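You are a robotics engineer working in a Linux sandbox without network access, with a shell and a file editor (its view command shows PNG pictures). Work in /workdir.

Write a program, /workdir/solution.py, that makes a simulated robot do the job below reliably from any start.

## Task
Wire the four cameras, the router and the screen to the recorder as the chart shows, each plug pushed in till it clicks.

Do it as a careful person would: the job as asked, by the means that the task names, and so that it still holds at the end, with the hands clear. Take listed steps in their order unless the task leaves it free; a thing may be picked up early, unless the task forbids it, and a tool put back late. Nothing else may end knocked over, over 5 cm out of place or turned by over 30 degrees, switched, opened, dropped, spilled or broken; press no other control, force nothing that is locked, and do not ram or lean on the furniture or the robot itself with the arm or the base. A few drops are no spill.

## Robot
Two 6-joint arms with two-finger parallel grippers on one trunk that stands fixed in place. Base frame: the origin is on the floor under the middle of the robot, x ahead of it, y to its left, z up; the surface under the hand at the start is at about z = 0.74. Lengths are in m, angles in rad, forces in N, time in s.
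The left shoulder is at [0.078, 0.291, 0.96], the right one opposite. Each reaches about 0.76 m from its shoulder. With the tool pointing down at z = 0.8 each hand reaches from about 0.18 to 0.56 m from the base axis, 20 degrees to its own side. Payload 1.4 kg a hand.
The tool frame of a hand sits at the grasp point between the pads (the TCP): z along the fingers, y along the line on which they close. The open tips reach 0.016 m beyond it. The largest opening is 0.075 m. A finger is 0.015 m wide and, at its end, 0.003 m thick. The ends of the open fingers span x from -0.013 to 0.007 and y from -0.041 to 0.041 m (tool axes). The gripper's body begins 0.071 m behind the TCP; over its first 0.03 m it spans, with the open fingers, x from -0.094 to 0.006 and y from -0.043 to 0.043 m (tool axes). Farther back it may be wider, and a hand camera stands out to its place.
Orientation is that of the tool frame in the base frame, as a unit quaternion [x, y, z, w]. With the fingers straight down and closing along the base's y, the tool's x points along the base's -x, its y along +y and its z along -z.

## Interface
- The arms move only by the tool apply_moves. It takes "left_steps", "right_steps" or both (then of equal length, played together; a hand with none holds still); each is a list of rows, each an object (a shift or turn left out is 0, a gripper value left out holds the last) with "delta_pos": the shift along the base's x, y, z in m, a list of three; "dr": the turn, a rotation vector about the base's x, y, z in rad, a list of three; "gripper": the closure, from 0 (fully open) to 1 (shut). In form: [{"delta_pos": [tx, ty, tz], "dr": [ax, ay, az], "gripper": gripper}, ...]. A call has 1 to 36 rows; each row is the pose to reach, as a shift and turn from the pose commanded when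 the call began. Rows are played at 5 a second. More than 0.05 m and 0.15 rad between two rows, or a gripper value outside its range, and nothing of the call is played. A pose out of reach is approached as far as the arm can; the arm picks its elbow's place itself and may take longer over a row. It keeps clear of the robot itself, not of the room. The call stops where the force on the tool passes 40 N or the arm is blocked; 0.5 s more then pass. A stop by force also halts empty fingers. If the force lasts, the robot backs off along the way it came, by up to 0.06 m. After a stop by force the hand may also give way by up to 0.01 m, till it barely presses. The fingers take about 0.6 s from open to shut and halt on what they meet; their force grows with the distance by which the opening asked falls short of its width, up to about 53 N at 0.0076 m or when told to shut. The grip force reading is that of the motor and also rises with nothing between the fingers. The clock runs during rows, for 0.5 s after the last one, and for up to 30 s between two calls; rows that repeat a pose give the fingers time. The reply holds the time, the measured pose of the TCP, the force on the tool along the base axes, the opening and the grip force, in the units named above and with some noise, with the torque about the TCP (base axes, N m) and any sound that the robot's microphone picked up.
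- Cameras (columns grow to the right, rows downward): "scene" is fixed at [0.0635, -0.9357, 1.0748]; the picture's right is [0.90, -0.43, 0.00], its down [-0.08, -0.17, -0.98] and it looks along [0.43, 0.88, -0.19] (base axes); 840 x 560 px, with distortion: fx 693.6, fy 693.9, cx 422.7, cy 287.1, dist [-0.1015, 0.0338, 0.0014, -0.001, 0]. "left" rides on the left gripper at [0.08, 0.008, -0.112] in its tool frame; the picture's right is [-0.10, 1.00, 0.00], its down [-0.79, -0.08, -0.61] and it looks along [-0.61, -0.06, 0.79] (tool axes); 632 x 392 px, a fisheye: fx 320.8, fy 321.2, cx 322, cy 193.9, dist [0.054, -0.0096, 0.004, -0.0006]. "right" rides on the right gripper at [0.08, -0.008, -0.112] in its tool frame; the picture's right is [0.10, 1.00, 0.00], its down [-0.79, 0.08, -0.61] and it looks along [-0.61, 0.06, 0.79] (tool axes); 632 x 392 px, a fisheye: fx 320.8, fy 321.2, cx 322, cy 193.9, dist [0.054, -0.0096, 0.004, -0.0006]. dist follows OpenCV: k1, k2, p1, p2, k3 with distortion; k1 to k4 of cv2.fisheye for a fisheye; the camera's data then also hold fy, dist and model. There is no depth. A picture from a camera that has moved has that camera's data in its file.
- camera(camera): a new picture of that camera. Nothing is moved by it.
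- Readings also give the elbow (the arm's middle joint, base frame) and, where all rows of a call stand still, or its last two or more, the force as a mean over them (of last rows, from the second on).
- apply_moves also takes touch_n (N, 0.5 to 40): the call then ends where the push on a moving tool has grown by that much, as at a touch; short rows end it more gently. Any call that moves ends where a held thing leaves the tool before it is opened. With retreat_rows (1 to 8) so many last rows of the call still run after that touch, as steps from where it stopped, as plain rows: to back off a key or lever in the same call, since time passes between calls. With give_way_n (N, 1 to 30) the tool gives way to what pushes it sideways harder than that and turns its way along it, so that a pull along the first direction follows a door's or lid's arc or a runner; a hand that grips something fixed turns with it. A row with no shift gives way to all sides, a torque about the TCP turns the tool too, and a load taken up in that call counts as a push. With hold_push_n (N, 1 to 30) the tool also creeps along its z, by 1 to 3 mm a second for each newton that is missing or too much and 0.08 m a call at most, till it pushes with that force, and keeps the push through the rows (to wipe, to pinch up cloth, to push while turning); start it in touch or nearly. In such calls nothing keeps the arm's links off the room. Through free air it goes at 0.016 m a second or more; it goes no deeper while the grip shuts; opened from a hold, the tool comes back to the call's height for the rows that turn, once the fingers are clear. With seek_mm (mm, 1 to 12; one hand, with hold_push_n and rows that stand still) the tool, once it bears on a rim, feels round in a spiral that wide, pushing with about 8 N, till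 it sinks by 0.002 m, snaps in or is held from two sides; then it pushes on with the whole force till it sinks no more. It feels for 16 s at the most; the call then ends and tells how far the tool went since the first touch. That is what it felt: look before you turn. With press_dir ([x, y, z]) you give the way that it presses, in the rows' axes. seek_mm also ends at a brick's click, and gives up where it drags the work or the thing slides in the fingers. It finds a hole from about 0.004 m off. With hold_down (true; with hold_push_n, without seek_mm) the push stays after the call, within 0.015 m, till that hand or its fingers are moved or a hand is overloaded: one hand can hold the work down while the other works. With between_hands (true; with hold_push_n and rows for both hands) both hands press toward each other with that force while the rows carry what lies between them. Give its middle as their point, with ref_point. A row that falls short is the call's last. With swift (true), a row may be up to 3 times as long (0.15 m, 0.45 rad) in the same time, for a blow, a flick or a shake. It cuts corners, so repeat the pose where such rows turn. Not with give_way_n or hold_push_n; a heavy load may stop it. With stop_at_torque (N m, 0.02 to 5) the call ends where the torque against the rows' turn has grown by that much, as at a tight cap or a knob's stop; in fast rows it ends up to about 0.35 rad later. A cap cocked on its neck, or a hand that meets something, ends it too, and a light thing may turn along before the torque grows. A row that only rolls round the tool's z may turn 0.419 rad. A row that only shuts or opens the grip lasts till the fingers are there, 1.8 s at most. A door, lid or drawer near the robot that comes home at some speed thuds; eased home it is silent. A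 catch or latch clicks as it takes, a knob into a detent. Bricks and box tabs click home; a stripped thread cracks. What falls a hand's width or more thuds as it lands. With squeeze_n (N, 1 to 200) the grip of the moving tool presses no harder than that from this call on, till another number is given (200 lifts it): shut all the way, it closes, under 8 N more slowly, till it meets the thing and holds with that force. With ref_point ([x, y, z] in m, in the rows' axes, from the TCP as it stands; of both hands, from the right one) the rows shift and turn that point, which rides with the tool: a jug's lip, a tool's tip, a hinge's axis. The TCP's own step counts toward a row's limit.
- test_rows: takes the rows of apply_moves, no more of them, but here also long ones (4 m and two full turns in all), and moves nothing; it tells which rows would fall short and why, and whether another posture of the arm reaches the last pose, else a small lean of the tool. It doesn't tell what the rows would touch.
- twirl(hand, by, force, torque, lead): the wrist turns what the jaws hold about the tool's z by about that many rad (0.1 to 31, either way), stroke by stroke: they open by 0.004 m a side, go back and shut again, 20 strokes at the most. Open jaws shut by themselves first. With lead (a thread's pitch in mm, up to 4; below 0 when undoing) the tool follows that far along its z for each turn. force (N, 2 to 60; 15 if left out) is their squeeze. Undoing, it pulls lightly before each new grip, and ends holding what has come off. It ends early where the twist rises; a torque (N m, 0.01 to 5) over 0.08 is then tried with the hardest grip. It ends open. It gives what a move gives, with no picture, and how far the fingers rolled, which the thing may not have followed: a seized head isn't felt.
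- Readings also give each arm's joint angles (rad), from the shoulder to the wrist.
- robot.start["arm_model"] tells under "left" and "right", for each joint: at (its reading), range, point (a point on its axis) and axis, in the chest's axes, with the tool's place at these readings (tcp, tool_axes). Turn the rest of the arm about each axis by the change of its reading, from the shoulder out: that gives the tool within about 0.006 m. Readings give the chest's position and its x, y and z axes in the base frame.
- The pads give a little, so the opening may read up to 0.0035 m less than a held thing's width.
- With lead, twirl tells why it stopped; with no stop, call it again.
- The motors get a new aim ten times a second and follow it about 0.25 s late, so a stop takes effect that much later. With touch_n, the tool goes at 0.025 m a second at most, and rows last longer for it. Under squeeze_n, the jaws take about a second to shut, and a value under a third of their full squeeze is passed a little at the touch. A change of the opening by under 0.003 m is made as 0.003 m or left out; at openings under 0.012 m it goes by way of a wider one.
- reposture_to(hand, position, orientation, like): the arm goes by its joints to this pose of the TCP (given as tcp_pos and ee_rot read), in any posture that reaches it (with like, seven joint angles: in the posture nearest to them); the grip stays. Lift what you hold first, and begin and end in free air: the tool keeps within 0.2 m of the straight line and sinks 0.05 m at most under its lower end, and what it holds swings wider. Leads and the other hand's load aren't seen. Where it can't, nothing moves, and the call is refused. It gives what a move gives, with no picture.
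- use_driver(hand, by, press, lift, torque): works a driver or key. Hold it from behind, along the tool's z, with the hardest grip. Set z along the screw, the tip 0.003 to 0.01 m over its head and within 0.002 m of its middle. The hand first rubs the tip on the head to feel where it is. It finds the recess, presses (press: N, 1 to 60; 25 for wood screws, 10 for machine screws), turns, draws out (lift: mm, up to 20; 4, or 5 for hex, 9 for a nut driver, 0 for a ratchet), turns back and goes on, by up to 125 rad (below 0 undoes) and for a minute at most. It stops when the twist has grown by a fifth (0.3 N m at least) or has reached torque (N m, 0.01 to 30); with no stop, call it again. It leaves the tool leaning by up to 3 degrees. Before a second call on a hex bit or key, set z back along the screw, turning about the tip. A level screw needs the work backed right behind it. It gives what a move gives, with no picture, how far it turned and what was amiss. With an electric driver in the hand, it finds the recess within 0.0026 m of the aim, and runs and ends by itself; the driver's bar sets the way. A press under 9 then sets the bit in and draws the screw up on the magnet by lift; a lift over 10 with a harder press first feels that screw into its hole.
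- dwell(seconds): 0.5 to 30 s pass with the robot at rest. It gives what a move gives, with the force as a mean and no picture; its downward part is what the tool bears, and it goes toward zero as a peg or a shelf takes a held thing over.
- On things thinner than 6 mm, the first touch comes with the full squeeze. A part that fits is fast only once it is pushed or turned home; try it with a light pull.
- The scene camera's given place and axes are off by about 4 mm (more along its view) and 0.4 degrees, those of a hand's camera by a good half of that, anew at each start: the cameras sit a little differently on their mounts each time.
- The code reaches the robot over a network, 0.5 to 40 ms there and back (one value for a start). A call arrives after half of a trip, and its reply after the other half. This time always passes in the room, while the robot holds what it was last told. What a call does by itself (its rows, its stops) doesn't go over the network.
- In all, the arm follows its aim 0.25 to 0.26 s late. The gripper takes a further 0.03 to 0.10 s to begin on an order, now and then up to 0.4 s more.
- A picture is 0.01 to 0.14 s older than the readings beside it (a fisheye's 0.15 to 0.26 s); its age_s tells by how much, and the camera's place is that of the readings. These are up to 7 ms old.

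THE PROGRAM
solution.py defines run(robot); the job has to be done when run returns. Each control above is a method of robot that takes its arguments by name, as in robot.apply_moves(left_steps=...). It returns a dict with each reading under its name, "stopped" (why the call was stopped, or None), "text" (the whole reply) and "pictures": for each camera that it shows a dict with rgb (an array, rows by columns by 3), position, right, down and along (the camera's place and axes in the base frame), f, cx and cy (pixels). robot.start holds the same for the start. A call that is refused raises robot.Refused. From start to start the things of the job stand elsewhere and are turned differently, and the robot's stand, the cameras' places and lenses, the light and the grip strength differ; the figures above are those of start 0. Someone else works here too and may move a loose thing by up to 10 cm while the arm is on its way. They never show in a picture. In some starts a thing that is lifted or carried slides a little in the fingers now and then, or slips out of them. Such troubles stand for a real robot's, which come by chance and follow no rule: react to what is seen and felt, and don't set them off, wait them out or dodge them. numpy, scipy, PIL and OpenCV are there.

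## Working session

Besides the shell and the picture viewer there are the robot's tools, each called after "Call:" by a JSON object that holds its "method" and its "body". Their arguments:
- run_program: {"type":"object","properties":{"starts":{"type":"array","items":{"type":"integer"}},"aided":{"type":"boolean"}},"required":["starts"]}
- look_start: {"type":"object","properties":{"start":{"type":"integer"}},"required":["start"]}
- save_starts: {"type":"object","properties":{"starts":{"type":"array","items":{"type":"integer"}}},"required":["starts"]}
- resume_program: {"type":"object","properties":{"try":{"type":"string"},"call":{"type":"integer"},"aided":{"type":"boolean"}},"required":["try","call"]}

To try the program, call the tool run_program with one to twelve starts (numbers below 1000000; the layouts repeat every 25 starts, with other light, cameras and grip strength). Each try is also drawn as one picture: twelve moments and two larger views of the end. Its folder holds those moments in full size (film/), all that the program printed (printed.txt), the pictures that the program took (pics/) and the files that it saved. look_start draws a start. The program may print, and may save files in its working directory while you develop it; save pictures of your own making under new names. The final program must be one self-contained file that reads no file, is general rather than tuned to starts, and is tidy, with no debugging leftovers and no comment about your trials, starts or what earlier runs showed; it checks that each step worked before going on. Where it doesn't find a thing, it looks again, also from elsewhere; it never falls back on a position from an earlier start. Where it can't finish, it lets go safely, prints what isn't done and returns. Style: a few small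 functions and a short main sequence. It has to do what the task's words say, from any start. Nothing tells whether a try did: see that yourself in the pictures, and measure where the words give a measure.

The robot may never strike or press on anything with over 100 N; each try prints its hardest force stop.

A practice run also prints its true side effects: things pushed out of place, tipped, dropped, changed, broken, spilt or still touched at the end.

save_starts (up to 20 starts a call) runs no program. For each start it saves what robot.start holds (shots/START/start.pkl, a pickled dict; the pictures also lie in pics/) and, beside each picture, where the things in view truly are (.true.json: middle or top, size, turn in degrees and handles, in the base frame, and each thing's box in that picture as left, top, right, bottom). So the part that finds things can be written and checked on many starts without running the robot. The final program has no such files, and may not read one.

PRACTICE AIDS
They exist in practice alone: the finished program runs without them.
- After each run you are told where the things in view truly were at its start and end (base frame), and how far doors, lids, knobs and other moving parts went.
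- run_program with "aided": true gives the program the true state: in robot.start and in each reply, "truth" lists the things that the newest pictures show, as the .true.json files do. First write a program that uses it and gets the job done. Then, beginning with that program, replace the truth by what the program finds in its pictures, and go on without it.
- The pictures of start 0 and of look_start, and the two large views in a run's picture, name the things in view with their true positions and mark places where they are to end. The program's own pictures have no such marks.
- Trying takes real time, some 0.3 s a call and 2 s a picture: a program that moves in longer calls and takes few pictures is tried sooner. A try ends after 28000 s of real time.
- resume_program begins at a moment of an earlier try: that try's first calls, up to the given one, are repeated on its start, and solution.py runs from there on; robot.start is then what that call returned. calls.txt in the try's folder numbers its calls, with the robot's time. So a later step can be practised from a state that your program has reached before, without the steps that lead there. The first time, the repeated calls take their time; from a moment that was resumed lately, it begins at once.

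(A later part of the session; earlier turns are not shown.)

Call:
{"method": "run_program", "body": {"starts": [0,1,2,3,4,5,8,10,12,16,20,24]}}

```text
start 0: the program ran to its end; ended at 848 s after 541 calls; force stops 0; side effects: none; picture: runs/016_start0/film.png
truly, at the start (base frame, m): blue lead middle [0.384, 0.187, 0.744]; blue plug middle [0.29, 0.068, 0.746], turned 152.0 degrees; blue plug middle [0.319, 0.052, 0.747], turned 147.0 degrees; yellow lead middle [0.401, -0.243, 0.743]; yellow plug middle [0.384, -0.092, 0.746], turned 0.0 degrees; yellow plug middle [0.424, -0.094, 0.746], turned -2.0 degrees; green lead middle [0.215, -0.191, 0.73]; green plug middle [0.288, -0.061, 0.747], turned -37.0 degrees; green plug middle [0.319, -0.085, 0.746], turned -38.0 degrees; red lead middle [0.4, 0.15, 0.745]; red plug middle [0.375, 0.003, 0.746], turned 179.0 degrees; red plug middle [0.414, -0.002, 0.746], turned 179.0 degrees; white lead middle [0.503, 0.187, 0.744]; white plug middle [0.455, 0.048, 0.746], turned 163.0 degrees; white plug middle [0.493, 0.036, 0.746], turned 163.0 degrees; black lead middle [0.462, -0.288, 0.744]
truly, at the end (base frame, m): blue lead middle [0.448, 0.173, 0.766]; blue plug middle [0.536, 0.249, 0.785], turned -89.0 degrees; blue plug middle [0.536, 0.029, 0.785], turned -90.0 degrees; yellow lead middle [0.425, 0.131, 0.771]; yellow plug middle [0.536, 0.324, 0.785], turned -88.0 degrees; yellow plug middle [0.536, -0.018, 0.785], turned -89.0 degrees; green lead middle [0.425, -0.243, 0.766]; green plug middle [0.536, -0.063, 0.785], turned -90.0 degrees; green plug middle [0.536, -0.425, 0.785], turned -91.0 degrees; red lead middle [0.42, -0.179, 0.761]; red plug middle [0.536,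 -0.349, 0.785], turned -92.0 degrees; red plug middle [0.536, -0.11, 0.785], turned -90.0 degrees; white lead middle [0.424, 0.191, 0.766]; white plug middle [0.536, 0.075, 0.785], turned -92.0 degrees; white plug middle [0.537, 0.162, 0.785], turned -90.0 degrees; black lead middle [0.392, -0.213, 0.757]

start 1: the program ran to its end; ended at 1370 s after 786 calls; force stops 1, the hardest at 40 N; side effects: none; picture: runs/016_start1/film.png
truly, at the start (base frame, m): blue lead middle [0.255, 0.177, 0.743]; blue plug middle [0.262, 0.026, 0.746], turned -170.0 degrees; blue plug middle [0.301, 0.033, 0.746], turned -170.0 degrees; yellow lead middle [0.291, -0.381, 0.743]; yellow plug middle [0.328, -0.235, 0.746], turned -20.0 degrees; yellow plug middle [0.345, -0.244, 0.746], turned -13.0 degrees; green lead middle [0.378, -0.262, 0.748]; green plug middle [0.292, -0.142, 0.746], turned 28.0 degrees; green plug middle [0.327, -0.122, 0.746], turned 30.0 degrees; red lead middle [0.34, 0.11, 0.743]; red plug middle [0.325, -0.04, 0.746], turned -178.0 degrees; red plug middle [0.365, -0.039, 0.746], turned -178.0 degrees; white lead middle [0.446, 0.135, 0.743]; white plug middle [0.429, -0.01, 0.746], turned 172.0 degrees; white plug middle [0.468, -0.016, 0.746], turned 172.0 degrees; black lead middle [0.399, -0.277, 0.743]
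truly, at the end (base frame, m): blue lead middle [0.338, -0.016, 0.752]; blue plug middle [0.486, -0.021, 0.785], turned -91.0 degrees; blue plug middle [0.454, -0.019, 0.75], turned -27.0 degrees; yellow lead middle [0.398, -0.122, 0.769]; yellow plug middle [0.43, 0.012, 0.775], turned 11.0 degrees; yellow plug middle [0.486, -0.068, 0.785], turned -88.0 degrees; green lead middle [0.404, -0.284, 0.775]; green plug middle [0.486, -0.475, 0.785], turned -91.0 degrees; green plug middle [0.486, -0.114, 0.785], turned -89.0 degrees; red lead middle [0.352, -0.275, 0.761]; red plug middle [0.486, -0.4, 0.785], turned -91.0 degrees; red plug middle [0.486, -0.16, 0.785], turned -89.0 degrees; white lead middle [0.357, 0.046, 0.778]; white plug middle [0.486, 0.025, 0.785], turned -90.0 degrees; white plug middle [0.486, 0.112, 0.785], turned -91.0 degrees; black lead middle [0.35, -0.249, 0.758]

start 2: the program ran to its end; ended at 1353 s after 822 calls; force stops 2, the hardest at 40 N; side effects: none; picture: runs/016_start2/film.png
truly, at the start (base frame, m): blue lead middle [0.224, 0.17, 0.743]; blue plug middle [0.188, 0.023, 0.746], turned 174.0 degrees; blue plug middle [0.228, 0.019, 0.746], turned 174.0 degrees; yellow lead middle [0.261, -0.312, 0.744]; yellow plug middle [0.29, -0.163, 0.746], turned -19.0 degrees; yellow plug middle [0.322, -0.177, 0.746], turned -13.0 degrees; green lead middle [0.227, -0.254, 0.743]; green plug middle [0.203, -0.104, 0.746], turned 2.0 degrees; green plug middle [0.243, -0.106, 0.746], turned -4.0 degrees; red lead middle [0.291, 0.183, 0.743]; red plug middle [0.28, 0.033, 0.746], turned -177.0 degrees; red plug middle [0.32, 0.035, 0.746], turned -177.0 degrees; white lead middle [0.364, 0.238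, 0.743]; white plug middle [0.361, 0.087, 0.746], turned -174.0 degrees; white plug middle [0.401, 0.091, 0.746], turned -174.0 degrees; black lead middle [0.344, -0.177, 0.743]
truly, at the end (base frame, m): blue lead middle [0.227, 0.212, 0.743]; blue plug middle [0.246, 0.057, 0.746], turned -164.0 degrees; blue plug middle [0.267, 0.074, 0.746], turned -175.0 degrees; yellow lead middle [0.368, 0.098, 0.78]; yellow plug middle [0.436, 0.324, 0.785], turned -88.0 degrees; yellow plug middle [0.434, -0.017, 0.784], turned -91.0 degrees; green lead middle [0.253, -0.123, 0.753]; green plug middle [0.176, 0.034, 0.746], turned 1.0 degrees; green plug middle [0.436, -0.063, 0.785], turned -90.0 degrees; red lead middle [0.319, -0.003, 0.767]; red plug middle [0.436, -0.109, 0.785], turned -92.0 degrees; red plug middle [0.427, -0.063, 0.754], turned -124.0 degrees; white lead middle [0.29, 0.12, 0.76]; white plug middle [0.436, 0.075, 0.785], turned -91.0 degrees; white plug middle [0.436, 0.161, 0.785], turned -88.0 degrees; black lead middle [0.306, -0.214, 0.761]

start 3: the program ran to its end; ended at 1584 s after 984 calls; force stops 1, the hardest at 41 N; side effects: none; picture: runs/016_start3/film.png
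truly, at the start (base frame, m): blue lead middle [0.34, 0.044, 0.743]; blue plug middle [0.285, -0.097, 0.746], turned 166.0 degrees; blue plug middle [0.324, -0.106, 0.746], turned 166.0 degrees; yellow lead middle [0.404, -0.393, 0.743]; yellow plug middle [0.384, -0.244, 0.746], turned 0.0 degrees; yellow plug middle [0.424, -0.244, 0.746], turned 0.0 degrees; green lead middle [0.305, -0.455, 0.743]; green plug middle [0.296, -0.305, 0.746], turned -4.0 degrees; green plug middle [0.336, -0.308, 0.746], turned -4.0 degrees; red lead middle [0.408, 0.02, 0.744]; red plug middle [0.369, -0.125, 0.746], turned 173.0 degrees; red plug middle [0.409, -0.132, 0.746], turned 174.0 degrees; white lead middle [0.457, 0.052, 0.744]; white plug middle [0.484, -0.094, 0.746], turned -165.0 degrees; white plug middle [0.514, -0.089, 0.746], turned -165.0 degrees; black lead middle [0.5, -0.463, 0.743]
truly, at the end (base frame, m): blue lead middle [0.412, -0.011, 0.759]; blue plug middle [0.536, -0.121, 0.785], turned -90.0 degrees; blue plug middle [0.535, 0.101, 0.785], turned -92.0 degrees; yellow lead middle [0.419, -0.002, 0.762]; yellow plug middle [0.536, 0.174, 0.785], turned -88.0 degrees; yellow plug middle [0.536, -0.167, 0.785], turned -91.0 degrees; green lead middle [0.426, -0.394, 0.765]; green plug middle [0.536, -0.213, 0.785], turned -90.0 degrees; green plug middle [0.536, -0.575, 0.785], turned -91.0 degrees; red lead middle [0.47, -0.298, 0.776]; red plug middle [0.536, -0.26, 0.785], turned -89.0 degrees; red plug middle [0.536, -0.499, 0.785], turned -92.0 degrees; white lead middle [0.441, -0.043, 0.763]; white plug middle [0.536, -0.076, 0.785], turned -88.0 degrees; white plug middle [0.536, 0.012, 0.785], turned -90.0 degrees; black lead middle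 [0.391, -0.347, 0.762]

start 4: the program ran to its end; ended at 1266 s after 762 calls; force stops 0; side effects: none; picture: runs/016_start4/film.png
truly, at the start (base frame, m): blue lead middle [0.346, 0.153, 0.744]; blue plug middle [0.254, 0.035, 0.746], turned 155.0 degrees; blue plug middle [0.281, 0.017, 0.747], turned 147.0 degrees; yellow lead middle [0.371, -0.301, 0.743]; yellow plug middle [0.332, -0.157, 0.746], turned 6.0 degrees; yellow plug middle [0.373, -0.149, 0.746], turned 3.0 degrees; green lead middle [0.302, -0.29, 0.743]; green plug middle [0.245, -0.147, 0.746], turned 19.0 degrees; green plug middle [0.282, -0.144, 0.746], turned 15.0 degrees; red lead middle [0.356, 0.112, 0.745]; red plug middle [0.334, -0.036, 0.746], turned -180.0 degrees; red plug middle [0.374, -0.039, 0.746], turned 178.0 degrees; white lead middle [0.461, 0.129, 0.744]; white plug middle [0.423, -0.011, 0.746], turned 163.0 degrees; white plug middle [0.461, -0.023, 0.746], turned 163.0 degrees; black lead middle [0.446, -0.371, 0.743]
truly, at the end (base frame, m): blue lead middle [0.393, -0.033, 0.766]; blue plug middle [0.25, -0.168, 0.746], turned -91.0 degrees; blue plug middle [0.408, 0.132, 0.75], turned 65.0 degrees; yellow lead middle [0.372, 0.102, 0.759]; yellow plug middle [0.486, 0.274, 0.785], turned -88.0 degrees; yellow plug middle [0.486, -0.066, 0.785], turned -92.0 degrees; green lead middle [0.381, -0.287, 0.763]; green plug middle [0.486, -0.113, 0.785], turned -90.0 degrees; green plug middle [0.486, -0.475, 0.785], turned -91.0 degrees; red lead middle [0.371, -0.274, 0.766]; red plug middle [0.485, -0.399, 0.785], turned 87.0 degrees; red plug middle [0.486, -0.16, 0.785], turned 91.0 degrees; white lead middle [0.367,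 0.111, 0.756]; white plug middle [0.486, 0.025, 0.785], turned -92.0 degrees; white plug middle [0.486, 0.111, 0.785], turned -88.0 degrees; black lead middle [0.341, -0.255, 0.757]

start 5: the program ran to its end; ended at 983 s after 626 calls; force stops 5, the hardest at 40 N; side effects: none; picture: runs/016_start5/film.png
truly, at the start (base frame, m): blue lead middle [0.355, 0.103, 0.743]; blue plug middle [0.273, -0.024, 0.746], turned 155.0 degrees; blue plug middle [0.309, -0.041, 0.746], turned 155.0 degrees; yellow lead middle [0.404, -0.293, 0.743]; yellow plug middle [0.384, -0.144, 0.746], turned 0.0 degrees; yellow plug middle [0.424, -0.144, 0.746], turned 0.0 degrees; green lead middle [0.347, -0.366, 0.743]; green plug middle [0.288, -0.227, 0.746], turned 16.0 degrees; green plug middle [0.326, -0.216, 0.746], turned 16.0 degrees; red lead middle [0.496, 0.203, 0.743]; red plug middle [0.477, 0.053, 0.746], turned -180.0 degrees; red plug middle [0.517, 0.054, 0.746], turned -180.0 degrees; white lead middle [0.512, 0.109, 0.745]; white plug middle [0.467, -0.027, 0.746], turned 157.0 degrees; white plug middle [0.504, -0.043, 0.746], turned 157.0 degrees; black lead middle [0.488, -0.324, 0.743]
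truly, at the end (base frame, m): blue lead middle [0.397, 0.09, 0.769]; blue plug middle [0.536, -0.021, 0.785], turned -90.0 degrees; blue plug middle [0.536, 0.2, 0.785], turned -89.0 degrees; yellow lead middle [0.419, 0.1, 0.768]; yellow plug middle [0.536, 0.274, 0.785], turned -88.0 degrees; yellow plug middle [0.536, -0.067, 0.785], turned -91.0 degrees; green lead middle [0.426, -0.294, 0.764]; green plug middle [0.536, -0.113, 0.785], turned -90.0 degrees; green plug middle [0.536, -0.475, 0.785], turned -90.0 degrees; red lead middle [0.408, -0.254, 0.757]; red plug middle [0.536, -0.4, 0.785], turned -91.0 degrees; red plug middle [0.536, -0.159, 0.785], turned -90.0 degrees; white lead middle [0.392, 0.078, 0.763]; white plug middle [0.536, 0.025, 0.785], turned 90.0 degrees; white plug middle [0.536, 0.112, 0.785], turned -91.0 degrees; black lead middle [0.456, -0.311, 0.762]

start 8: the program ran to its end; ended at 1101 s after 685 calls; force stops 2, the hardest at 41 N; side effects: none; picture: runs/016_start8/film.png
truly, at the start (base frame, m): blue lead middle [0.295, 0.03, 0.743]; blue plug middle [0.26, -0.117, 0.746], turned 174.0 degrees; blue plug middle [0.3, -0.121, 0.746], turned 174.0 degrees; yellow lead middle [0.359, -0.434, 0.743]; yellow plug middle [0.34, -0.285, 0.746], turned 0.0 degrees; yellow plug middle [0.38, -0.285, 0.746], turned 0.0 degrees; green lead middle [0.22, -0.376, 0.743]; green plug middle [0.256, -0.229, 0.746], turned -21.0 degrees; green plug middle [0.293, -0.244, 0.746], turned -21.0 degrees; red lead middle [0.395, 0.134, 0.743]; red plug middle [0.338, -0.006, 0.746], turned 165.0 degrees; red plug middle [0.376, -0.016, 0.746], turned 165.0 degrees; white lead middle [0.462, 0.035, 0.744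]; white plug middle [0.419, -0.102, 0.746], turned 158.0 degrees; white plug middle [0.456, -0.117, 0.746], turned 158.0 degrees; black lead middle [0.409, -0.358, 0.743]
truly, at the end (base frame, m): blue lead middle [0.349, 0.039, 0.761]; blue plug middle [0.486, -0.071, 0.785], turned -89.0 degrees; blue plug middle [0.486, 0.15, 0.785], turned -89.0 degrees; yellow lead middle [0.374, 0.039, 0.761]; yellow plug middle [0.486, 0.224, 0.785], turned -88.0 degrees; yellow plug middle [0.486, -0.117, 0.785], turned -90.0 degrees; green lead middle [0.376, -0.344, 0.765]; green plug middle [0.486, -0.163, 0.785], turned -90.0 degrees; green plug middle [0.486, -0.525, 0.785], turned -91.0 degrees; red lead middle [0.408, -0.257, 0.766]; red plug middle [0.486, -0.45, 0.785], turned -91.0 degrees; red plug middle [0.486, -0.209, 0.785], turned -90.0 degrees; white lead middle [0.38, -0.054, 0.76]; white plug middle [0.484, -0.026, 0.785], turned -87.0 degrees; white plug middle [0.486, 0.061, 0.785], turned -88.0 degrees; black lead middle [0.348, -0.331, 0.754]

start 10: the program ran to its end; ended at 1565 s after 991 calls; force stops 2, the hardest at 40 N; side effects: none; picture: runs/016_start10/film.png
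truly, at the start (base frame, m): blue lead middle [0.288, 0.261, 0.743]; blue plug middle [0.266, 0.111, 0.746], turned 179.0 degrees; blue plug middle [0.306, 0.111, 0.746], turned 179.0 degrees; yellow lead middle [0.354, -0.243, 0.743]; yellow plug middle [0.334, -0.094, 0.746], turned 0.0 degrees; yellow plug middle [0.374, -0.094, 0.746], turned 0.0 degrees; green lead middle [0.288, -0.229, 0.743]; green plug middle [0.26, -0.081, 0.746], turned 3.0 degrees; green plug middle [0.3, -0.079, 0.746], turned 3.0 degrees; red lead middle [0.36, 0.263, 0.744]; red plug middle [0.341, 0.113, 0.746], turned -180.0 degrees; red plug middle [0.381, 0.114, 0.746], turned -179.0 degrees; white lead middle [0.378, 0.14, 0.743]; white plug middle [0.36, -0.01, 0.746], turned -179.0 degrees; white plug middle [0.4, -0.009, 0.746], turned -179.0 degrees; black lead middle [0.444, -0.242, 0.743]
truly, at the end (base frame, m): blue lead middle [0.351, 0.149, 0.757]; blue plug middle [0.486, 0.029, 0.785], turned -89.0 degrees; blue plug middle [0.485, 0.249, 0.785], turned -89.0 degrees; yellow lead middle [0.379, 0.161, 0.761]; yellow plug middle [0.486, 0.324, 0.785], turned -89.0 degrees; yellow plug middle [0.486, -0.017, 0.785], turned -92.0 degrees; green lead middle [0.255, -0.368, 0.716]; green plug middle [0.152, -0.328, 0.522], turned 2.0 degrees; green plug middle [0.486, -0.425, 0.784], turned -90.0 degrees; red lead middle [0.359, -0.218, 0.761]; red plug middle [0.486, -0.351, 0.785], turned -89.0 degrees; red plug middle [0.486, -0.11, 0.785], turned -88.0 degrees; white lead middle [0.383, 0.152, 0.762]; white plug middle [0.486, 0.075, 0.785], turned -92.0 degrees; white plug middle [0.486, 0.161, 0.785], turned -88.0 degrees; black lead middle [0.341, -0.207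, 0.759]

start 12: the program ran to its end; ended at 1302 s after 787 calls; force stops 0; side effects: none; picture: runs/016_start12/film.png
truly, at the start (base frame, m): blue lead middle [0.366, 0.29, 0.744]; blue plug middle [0.27, 0.171, 0.746], turned 147.0 degrees; blue plug middle [0.301, 0.157, 0.746], turned 149.0 degrees; yellow lead middle [0.354, -0.193, 0.743]; yellow plug middle [0.334, -0.044, 0.746], turned 0.0 degrees; yellow plug middle [0.374, -0.044, 0.746], turned 0.0 degrees; green lead middle [0.221, -0.25, 0.743]; green plug middle [0.239, -0.101, 0.746], turned -14.0 degrees; green plug middle [0.278, -0.111, 0.746], turned -14.0 degrees; red lead middle [0.407, 0.186, 0.745]; red plug middle [0.326, 0.063, 0.746], turned 161.0 degrees; red plug middle [0.373, 0.033, 0.746], turned 161.0 degrees; white lead middle [0.431, 0.221, 0.745]; white plug middle [0.418, 0.073, 0.747], turned -173.0 degrees; white plug middle [0.459, 0.071, 0.746], turned 180.0 degrees; black lead middle [0.438, -0.169, 0.743]
truly, at the end (base frame, m): blue lead middle [0.37, 0.209, 0.759]; blue plug middle [0.347, 0.181, 0.756], turned -170.0 degrees; blue plug middle [0.487, 0.3, 0.785], turned -91.0 degrees; yellow lead middle [0.375, 0.209, 0.759]; yellow plug middle [0.486, 0.374, 0.785], turned -88.0 degrees; yellow plug middle [0.486, 0.034, 0.785], turned -92.0 degrees; green lead middle [0.375, -0.193, 0.764]; green plug middle [0.486, -0.013, 0.785], turned -90.0 degrees; green plug middle [0.486, -0.375, 0.785], turned -91.0 degrees; red lead middle [0.407, -0.104, 0.768]; red plug middle [0.486, -0.299, 0.785], turned -92.0 degrees; red plug middle [0.486, -0.059, 0.785], turned -90.0 degrees; white lead middle [0.374, 0.1, 0.759]; white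 plug middle [0.486, 0.124, 0.785], turned -88.0 degrees; white plug middle [0.486, 0.211, 0.785], turned -89.0 degrees; black lead middle [0.345, -0.178, 0.758]

start 16: the program ran to its end; ended at 1265 s after 759 calls; force stops 0; side effects: none; picture: runs/016_start16/film.png
truly, at the start (base frame, m): blue lead middle [0.406, 0.018, 0.746]; blue plug middle [0.302, -0.09, 0.746], turned 148.0 degrees; blue plug middle [0.336, -0.111, 0.746], turned 148.0 degrees; yellow lead middle [0.498, -0.424, 0.744]; yellow plug middle [0.482, -0.274, 0.746], turned -2.0 degrees; yellow plug middle [0.522, -0.275, 0.746], turned -2.0 degrees; green lead middle [0.363, -0.335, 0.743]; green plug middle [0.366, -0.184, 0.746], turned -8.0 degrees; green plug middle [0.405, -0.19, 0.746], turned -8.0 degrees; red lead middle [0.338, 0.137, 0.743]; red plug middle [0.373, -0.01, 0.746], turned -159.0 degrees; red plug middle [0.41, 0.004, 0.746], turned -159.0 degrees; white lead middle [0.467, 0.037, 0.743]; white plug middle [0.403, -0.094, 0.746], turned 152.0 degrees; white plug middle [0.438, -0.113, 0.746], turned 152.0 degrees; black lead middle [0.487, -0.341, 0.743]
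truly, at the end (base frame, m): blue lead middle [0.408, -0.043, 0.756]; blue plug middle [0.536, 0.15, 0.785], turned -90.0 degrees; blue plug middle [0.342, -0.251, 0.749], turned -83.0 degrees; yellow lead middle [0.428, 0.014, 0.76]; yellow plug middle [0.398, 0.12, 0.748], turned -16.0 degrees; yellow plug middle [0.535, -0.116, 0.785], turned -93.0 degrees; green lead middle [0.443, -0.313, 0.776]; green plug middle [0.535, -0.163, 0.784], turned -90.0 degrees; green plug middle [0.536, -0.525, 0.785], turned -91.0 degrees; red lead middle [0.412, -0.307, 0.762]; red plug middle [0.536, -0.45, 0.785], turned -91.0 degrees; red plug middle [0.536, -0.209, 0.785], turned -90.0 degrees; white lead middle [0.448, 0.07, 0.759]; white plug middle [0.536, -0.025, 0.785], turned -91.0 degrees; white plug middle [0.536, 0.061, 0.785], turned -88.0 degrees; black lead middle [0.39, -0.312, 0.758]

start 20: the program ran to its end; ended at 1535 s after 799 calls; force stops 0; side effects: none; picture: runs/016_start20/film.png
truly, at the start (base frame, m): blue lead middle [0.215, 0.019, 0.743]; blue plug middle [0.211, -0.132, 0.746], turned -174.0 degrees; blue plug middle [0.251, -0.127, 0.746], turned -174.0 degrees; yellow lead middle [0.381, -0.397, 0.745]; yellow plug middle [0.341, -0.257, 0.746], turned 9.0 degrees; yellow plug middle [0.374, -0.244, 0.746], turned 1.0 degrees; green lead middle [0.293, -0.343, 0.743]; green plug middle [0.254, -0.195, 0.746], turned 8.0 degrees; green plug middle [0.295, -0.195, 0.746], turned 7.0 degrees; red lead middle [0.377, 0.032, 0.744]; red plug middle [0.333, -0.113, 0.746], turned 169.0 degrees; red plug middle [0.369, -0.118, 0.746], turned 178.0 degrees; white lead middle [0.424, 0.013, 0.744]; white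 plug middle [0.428, -0.138, 0.746], turned -176.0 degrees; white plug middle [0.464, -0.131, 0.746], turned -170.0 degrees; black lead middle [0.42, -0.453, 0.743]
truly, at the end (base frame, m): blue lead middle [0.278, 0.079, 0.752]; blue plug middle [0.21, -0.114, 0.746], turned 179.0 degrees; blue plug middle [0.486, 0.1, 0.785], turned -90.0 degrees; yellow lead middle [0.372, 0.003, 0.761]; yellow plug middle [0.486, 0.174, 0.785], turned -89.0 degrees; yellow plug middle [0.486, -0.167, 0.785], turned -92.0 degrees; green lead middle [0.38, -0.391, 0.764]; green plug middle [0.486, -0.213, 0.785], turned -91.0 degrees; green plug middle [0.486, -0.575, 0.785], turned -91.0 degrees; red lead middle [0.393, -0.313, 0.764]; red plug middle [0.486, -0.5, 0.785], turned -91.0 degrees; red plug middle [0.486, -0.259, 0.785], turned -91.0 degrees; white lead middle [0.372, -0.102, 0.76]; white plug middle [0.486, -0.076, 0.785], turned -89.0 degrees; white plug middle [0.486, 0.011, 0.785], turned -89.0 degrees; black lead middle [0.346, -0.374, 0.754]

start 24: the program ran to its end; ended at 1369 s after 839 calls; force stops 0; side effects: none; picture: runs/016_start24/film.png
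truly, at the start (base frame, m): blue lead middle [0.248, 0.137, 0.743]; blue plug middle [0.176, 0.005, 0.746], turned 159.0 degrees; blue plug middle [0.213, -0.009, 0.746], turned 159.0 degrees; yellow lead middle [0.304, -0.293, 0.743]; yellow plug middle [0.284, -0.144, 0.746], turned 0.0 degrees; yellow plug middle [0.324, -0.144, 0.746], turned 0.0 degrees; green lead middle [0.221, -0.36, 0.743]; green plug middle [0.213, -0.209, 0.746], turned -5.0 degrees; green plug middle [0.253, -0.212, 0.746], turned -5.0 degrees; red lead middle [0.334, 0.198, 0.744]; red plug middle [0.286, 0.056, 0.746], turned 171.0 degrees; red plug middle [0.324, 0.046, 0.746], turned 172.0 degrees; white lead middle [0.363, 0.189, 0.745]; white plug middle [0.384, 0.047, 0.746], turned -161.0 degrees; white plug middle [0.414, 0.043, 0.746], turned -166.0 degrees; black lead middle [0.373, -0.311, 0.743]
truly, at the end (base frame, m): blue lead middle [0.273, 0.163, 0.743]; blue plug middle [0.176, 0.005, 0.746], turned 160.0 degrees; blue plug middle [0.276, 0.079, 0.747], turned 105.0 degrees; yellow lead middle [0.32, 0.097, 0.762]; yellow plug middle [0.436, 0.275, 0.784], turned -89.0 degrees; yellow plug middle [0.436, -0.067, 0.785], turned -91.0 degrees; green lead middle [0.232, -0.412, 0.751]; green plug middle [0.182, -0.202, 0.746], turned -2.0 degrees; green plug middle [0.436, -0.475, 0.785], turned -90.0 degrees; red lead middle [0.303, -0.283, 0.763]; red plug middle [0.435, -0.4, 0.785], turned -91.0 degrees; red plug middle [0.436, -0.16, 0.785], turned -88.0 degrees; white lead middle [0.306, 0.095, 0.757]; white plug middle [0.436, 0.025, 0.785], turned -91.0 degrees; white plug middle [0.436, 0.111, 0.785], turned -89.0 degrees; black lead middle [0.292,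 -0.253, 0.764]
```

```bash
cd /workdir && wc -l src/*.py && cat src/10_geometry.py src/20_view.py
```

```text
  114 src/10_geometry.py
  164 src/20_view.py
  153 src/30_model.py
  224 src/40_plugs.py
  121 src/45_held.py
  253 src/50_arm.py
  268 src/60_pick.py
  156 src/70_insert.py
   72 src/80_main.py
 1525 total
"""Wire four cameras, a router and a screen to a recorder.

Everything is planned in the bench frame: its origin lies on the table under the middle of the
recorder's front, x points into the devices, y to the left and z up.  Each arm learns where it
truly is in that frame from the labels and sockets that its hand camera sees.
"""
from collections import Counter
from dataclasses import dataclass
from functools import cached_property, lru_cache
from itertools import combinations, product

import cv2
import numpy as np
from scipy.spatial.transform import Rotation

# The chart: the colour of each lead, and the two sockets that it joins.  MONITOR is the screen's own socket.
CHART = {"white": ("ROUTER", "NET"), "black": ("MONITOR", "SCREEN"), "blue": ("GATE", "1"),
         "red": ("4", "JETTY"), "yellow": ("2", "YARD"), "green": ("PORCH", "3")}

# The row of devices: y of each socket, all at one height in the plane x = 0.
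SOCKET_Y = {"YARD": .3650, "GATE": .2899, "ROUTER": .2019, "NET": .1150, "1": .0690, "2": .0230,
            "3": -.0229, "4": -.0689, "SCREEN": -.1149, "MONITOR": -.2077, "JETTY": -.3094, "PORCH": -.3842}
SOCKET_Z = .045
WIDE_OPEN = .075


# ---------------------------------------------------------------- geometry

def turn(vector):
    return cv2.Rodrigues(np.asarray(vector, float))[0]


def turn_vector(matrix):
    return Rotation.from_matrix(matrix).as_rotvec()


def unit(v):
    return v / (np.linalg.norm(v, axis=-1, keepdims=True) + 1e-12)


def wrap(angle):
    return (angle + np.pi) % (2 * np.pi) - np.pi


def flat(spots, z):
    """Points at this height, from x and y given as complex numbers."""
    return np.stack([spots.real, spots.imag, np.full(np.shape(spots), z)], axis=-1)


class Pose:
    """A rigid placement: position p and rotation matrix R."""

    def __init__(self, p=(0, 0, 0), R=np.eye(3)):
        self.p, self.R = np.array(p, float), R

    def __mul__(self, other):
        return Pose(self.p + self.R @ other.p, self.R @ other.R)

    def __call__(self, points):
        return np.asarray(points) @ self.R.T + self.p

    def inverse(self):
        return Pose(-self.p @ self.R, self.R.T)

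    def shifted(self, x=0., y=0., z=0.):
        return Pose(self.p + (x, y, z), self.R)

    def nudged(self, step):
        """This pose after a shift and a turn (six numbers) in its own axes."""
        return self * Pose(step[:3], turn(step[3:]))

    def step_to(self, other):
        between = self.inverse() * other
        return np.r_[between.p, turn_vector(between.R)]

    @property
    def heading(self):
        return np.arctan2(self.R[1, 0], self.R[0, 0])


def level(p, yaw=0.):
    return Pose(p, turn([0, 0, yaw]))


def tool_pose(p, yaw, tilt):
    """The fingers point down, then swing forward by tilt; forward is the direction yaw."""
    return Pose(p, turn([0, 0, yaw]) @ turn([0, np.pi - tilt, 0]))


def tool_yaw(tool):
    return np.arctan2(-tool.R[0, 1], tool.R[1, 1])


def slopes(function, x, h=1e-5):
    """The value of a vector function and its Jacobian."""
    value = function(x)
    return value, np.stack([(function(x + h * e) - value) / h for e in np.eye(len(x))], axis=1)


def robust_fit(misfit, x, information, rounds=6):
    """Minimise misfit (in standard deviations) with a Gaussian prior about zero; outliers fade."""
    for k in range(rounds):
        e, J = slopes(misfit, x)
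        scale = max(2., 1.5 * np.median(abs(e))) if k < rounds - 2 else 2.
        w = 1 / (1 + (e / scale) ** 2)
        known = J.T @ (J * w[:, None]) + information
        x = x - np.linalg.solve(known, J.T @ (w * e) + information @ x)
    return x, np.linalg.inv(known)


def peak_offset(a, b, c):
    return (a - c) / (2 * (a - 2 * b + c) - 1e-9)


# ---------------------------------------------------------------- pictures

def finger_corners(side, opening):
    """Corners of a hull round one finger (side is 1 or -1), in the tool frame."""
    hull = np.array([(.006, 0, .016), (.006, .003, .016), (-.003, 0, .016), (-.003, .003, .016),
                     (.003, 0, -.071), (.003, .026, -.056), (.003, .026, -.068), (-.07, 0, -.071)])
    return (hull + (0, opening / 2, 0)) * (1, side, 1)


class View:
    """A picture of a hand camera with its lens and its place in the bench frame."""

    def __init__(self, picture, pose, mount, opening):
        self.rgb = picture["rgb"]
        self.focal = np.array([picture["f"], picture["fy"]])
        self.centre = np.array([picture["cx"], picture["cy"]])
        self.lens = np.array(picture["dist"], float)
        self.pose, self.mount, self.opening = pose, mount, opening
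        self.marks, self.likenesses = [], {}

    def pixels(self, points, pose=None):
        pose = pose or self.pose
        v = (np.asarray(points) - pose.p) @ pose.R
        r = np.hypot(v[..., 0], v[..., 1]) + 1e-12
        a = np.arctan2(r, v[..., 2])
        bent = a * np.polyval(np.r_[self.lens[::-1], 1], a * a)
        return v[..., :2] * (bent / r)[..., None] * self.focal + self.centre

    def rays(self, pixels):
        v = (np.asarray(pixels) - self.centre) / self.focal
        a = bent = np.linalg.norm(v, axis=-1, keepdims=True) + 1e-12
        for _ in range(4):
            a = bent / np.polyval(np.r_[self.lens[::-1], 1], a * a)
        return np.concatenate([v / bent * np.sin(a), np.cos(a)], axis=-1) @ self.pose.R.T

    def at_height(self, pixels, z):
        rays = self.rays(pixels)
        return self.pose.p + rays * (z - self.pose.p[2]) / np.minimum(rays[..., 2:], -1e-3)

    def shows_empty(self, socket):
        return any(np.allclose(mark, (0, SOCKET_Y[socket], SOCKET_Z)) for mark in self.marks)

    @cached_property
    def grey(self):
        return cv2.cvtColor(self.rgb, cv2.COLOR_RGB2GRAY).astype(np.float32)

    @cached_property
    def smooth(self):
        return cv2.GaussianBlur(self.rgb.astype(np.float32), (0, 0), .7)

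    @cached_property
    def shades(self):
        return np.log(self.smooth + 10)

    @cached_property
    def clear(self):
        """1 where the camera looks past its own gripper, else 0."""
        mask = np.ones(self.rgb.shape[:2], np.uint8)
        body = [(x, y, z) for x in (-.094, -.04, .006) for y in np.linspace(-.046, .046, 5) for z in (-.069, -.11)]
        for part in (finger_corners(1, self.opening), finger_corners(-1, self.opening), body):
            cv2.fillConvexPoly(mask, cv2.convexHull(self.pixels(part, self.mount).round().astype(np.int32)), 0)
        return cv2.erode(mask, np.ones((7, 7), np.uint8)).astype(np.float32)


def sample(image, pixels):
    """The image's values at these pixels; zero outside it."""
    where = np.asarray(pixels, np.float32)
    values = cv2.remap(image, where.reshape(len(where), -1, 2), None, cv2.INTER_LINEAR)
    return values.reshape(where.shape[:-1] + image.shape[2:])


# ---------------------------------------------------------------- the fronts of the devices

# Print on the fronts: text, y and z of its middle, width and height (mm); light ink 1, dark ink -1.
PRINT = [("YARD", 365.6, 65.05, 40, 10.6, -1), ("GATE", 290.1, 65.1, 40, 10.6, -1),
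         ("ROUTER", 201.8, 65, 40, 7, -1), ("NET", 114.8, 65.2, 33, 11.6, 1), ("1", 68.9, 65.1, 8.5, 11.6, 1),
         ("2", 23.5, 65.15, 8.5, 11.6, 1), ("3", -22.6, 64.75, 8.7, 11.6, 1), ("4", -69.1, 64.75, 9.3, 11.6, 1),
         ("SCREEN", -114.4, 65.1, 40, 7, 1), ("SCREEN", -207.35, 65, 40, 7, 1),
         ("JETTY", -309.15, 65, 40, 9, -1), ("PORCH", -384, 65.05, 40, 8, -1), ("4", 43.3, 15.9, 7, 8.7, 1),
         ("CAMERA", 9, 16.2, 54.5, 8.7, 1), ("RECORDER", -57.9, 16.1, 71, 8.7, 1)]
# The typeface: blank before, width of and blank after each letter, in thousandths of its size.
LETTERS = dict(A=(25, 672, 25), C=(41, 651, 30), D=(67, 613, 42), E=(67, 561, 39), G=(41, 681, 56),
               H=(67, 588, 67), J=(15, 475, 66), M=(67, 699, 67), N=(67, 588, 67), O=(41, 695, 42),
               P=(67, 566, 34), R=(67, 635, 20), S=(29, 599, 39), T=(11, 589, 11), U=(60, 601, 61),
               Y=(17, 633, 17))
DOTS = 8  # dots per millimetre in the drawings of the marks


def draw_letter(letter):
    sheet = np.zeros((160, 160), np.uint8)
    cv2.putText(sheet, letter, (20, 110), cv2.FONT_HERSHEY_SIMPLEX, 3.4, 255, 15)
    if letter == "1":
        cv2.line(sheet, (38, 110), (76, 110), 255, 13)
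    x, y, w, h = cv2.boundingRect(sheet)
    return sheet[y:y + h, x:x + w] / 255


def draw_word(text, width, height):
    ends = np.cumsum([LETTERS.get(letter, (40, 476, 40)) for letter in text]).reshape(-1, 3)[:, :2]
    ends = ((ends - ends.min()) / np.ptp(ends) * width * DOTS).round().astype(int)
    sheet = np.zeros((int(height * DOTS), ends.max()))
    for letter, (a, b) in zip(text, ends):
        sheet[:, a:b] = cv2.resize(draw_letter(letter), (b - a, len(sheet)), interpolation=cv2.INTER_AREA)
    return sheet


def draw_socket(name):
    width, height = (15.2, 5.8) if name in CHART["black"] else (13, 9.3)
    rim, hole = (-.3, -1) if name in ("YARD", "GATE", "ROUTER", "JETTY", "PORCH") else (.8, -.3)
    return np.pad(np.full((int(height * DOTS), int(width * DOTS)), float(hole)), 7, constant_values=rim)


def with_margin(sheet):
    spare = [int(np.ceil(n / DOTS / 2 + 2)) * 2 * DOTS - n for n in sheet.shape]
    return np.pad(sheet, [(n // 2, n - n // 2) for n in spare]).astype(np.float32)


@lru_cache(None)
def front_marks():
    """Every label and socket, as its place in the bench frame and a drawing of it."""
    words = [((.0003, y / 1000, z / 1000), ink * draw_word(text, w, h)) for text, y, z, w, h, ink in PRINT]
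    sockets = [((0, y, SOCKET_Z), draw_socket(name)) for name, y in SOCKET_Y.items()]
    return [(np.array(place), with_margin(sheet)) for place, sheet in words + sockets]


def match_mark(view, place, drawing, reach, grain):
    """Where on the front plane the view shows this mark, within reach (mm across and up), or None."""
    half = np.array(drawing.shape) / DOTS / 2000
    probe = view.pixels(place + [(0, 0, 0), (0, .001, 0), (0, 0, .001)])
    blur = np.linalg.norm(np.linalg.inv((probe[1:] - probe[0]).T), axis=1)
    if reach[0] < 20:
        area = [(0, a * half[1], b * half[0]) for a in np.linspace(-1, 1, 7) for b in (-1, 1)]
        if blur.max() > 2.6 or sample(view.clear, view.pixels(place + area)).min() < .5:
            return None
    blur = np.minimum(blur, 2) * DOTS * .9
    wanted = cv2.GaussianBlur(drawing, (0, 0), sigmaX=blur[0], sigmaY=blur[1], borderType=cv2.BORDER_REPLICATE)
    wanted = cv2.resize(wanted, None, fx=1 / DOTS / grain, fy=1 / DOTS / grain, interpolation=cv2.INTER_AREA)
    spare = (np.array(reach) / grain).astype(int)
    y, z = np.meshgrid(*[((n - 1) / 2 - np.arange(n)) * grain / 1000 for n in wanted.shape[::-1] + 2 * spare])
    seen = sample(view.grey, view.pixels(place + np.dstack([0 * y, y, z])))
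    score = cv2.matchTemplate(seen, wanted, cv2.TM_CCOEFF_NORMED)
    _, best, _, (i, j) = cv2.minMaxLoc(score)
    if best < .65 or not (0 < i < 2 * spare[0] and 0 < j < 2 * spare[1]):
        return None
    at = np.array([i + peak_offset(*score[j, i - 1:i + 2]), j + peak_offset(*score[j - 1:j + 2, i])])
    return place + np.r_[0, (spare - at) * grain / 1000]


def match_marks(view, reach, grain):
    """Marks that the view shows and that agree with one another: their places and their pixels."""
    pairs = [(place, match_mark(view, place, drawing, reach, grain)) for place, drawing in front_marks()]
    pairs = np.array([pair for pair in pairs if pair[1] is not None]).reshape(-1, 2, 3)
    if reach[0] > 5:
        a, b = (pairs[..., 1] + 1j * pairs[..., 2]).T
        agreed = np.zeros(len(a), bool)
        for i, j in combinations(range(len(a)), 2):
            stretch = (b[i] - b[j]) / (a[i] - a[j])
            near = abs(b[i] + stretch * (a - a[i]) - b) < .005
            if abs(stretch - 1) < .2 and near.sum() > agreed.sum():
                agreed = near
        pairs = pairs[agreed]
    return pairs[:, 0], view.pixels(pairs[:, 1])
```

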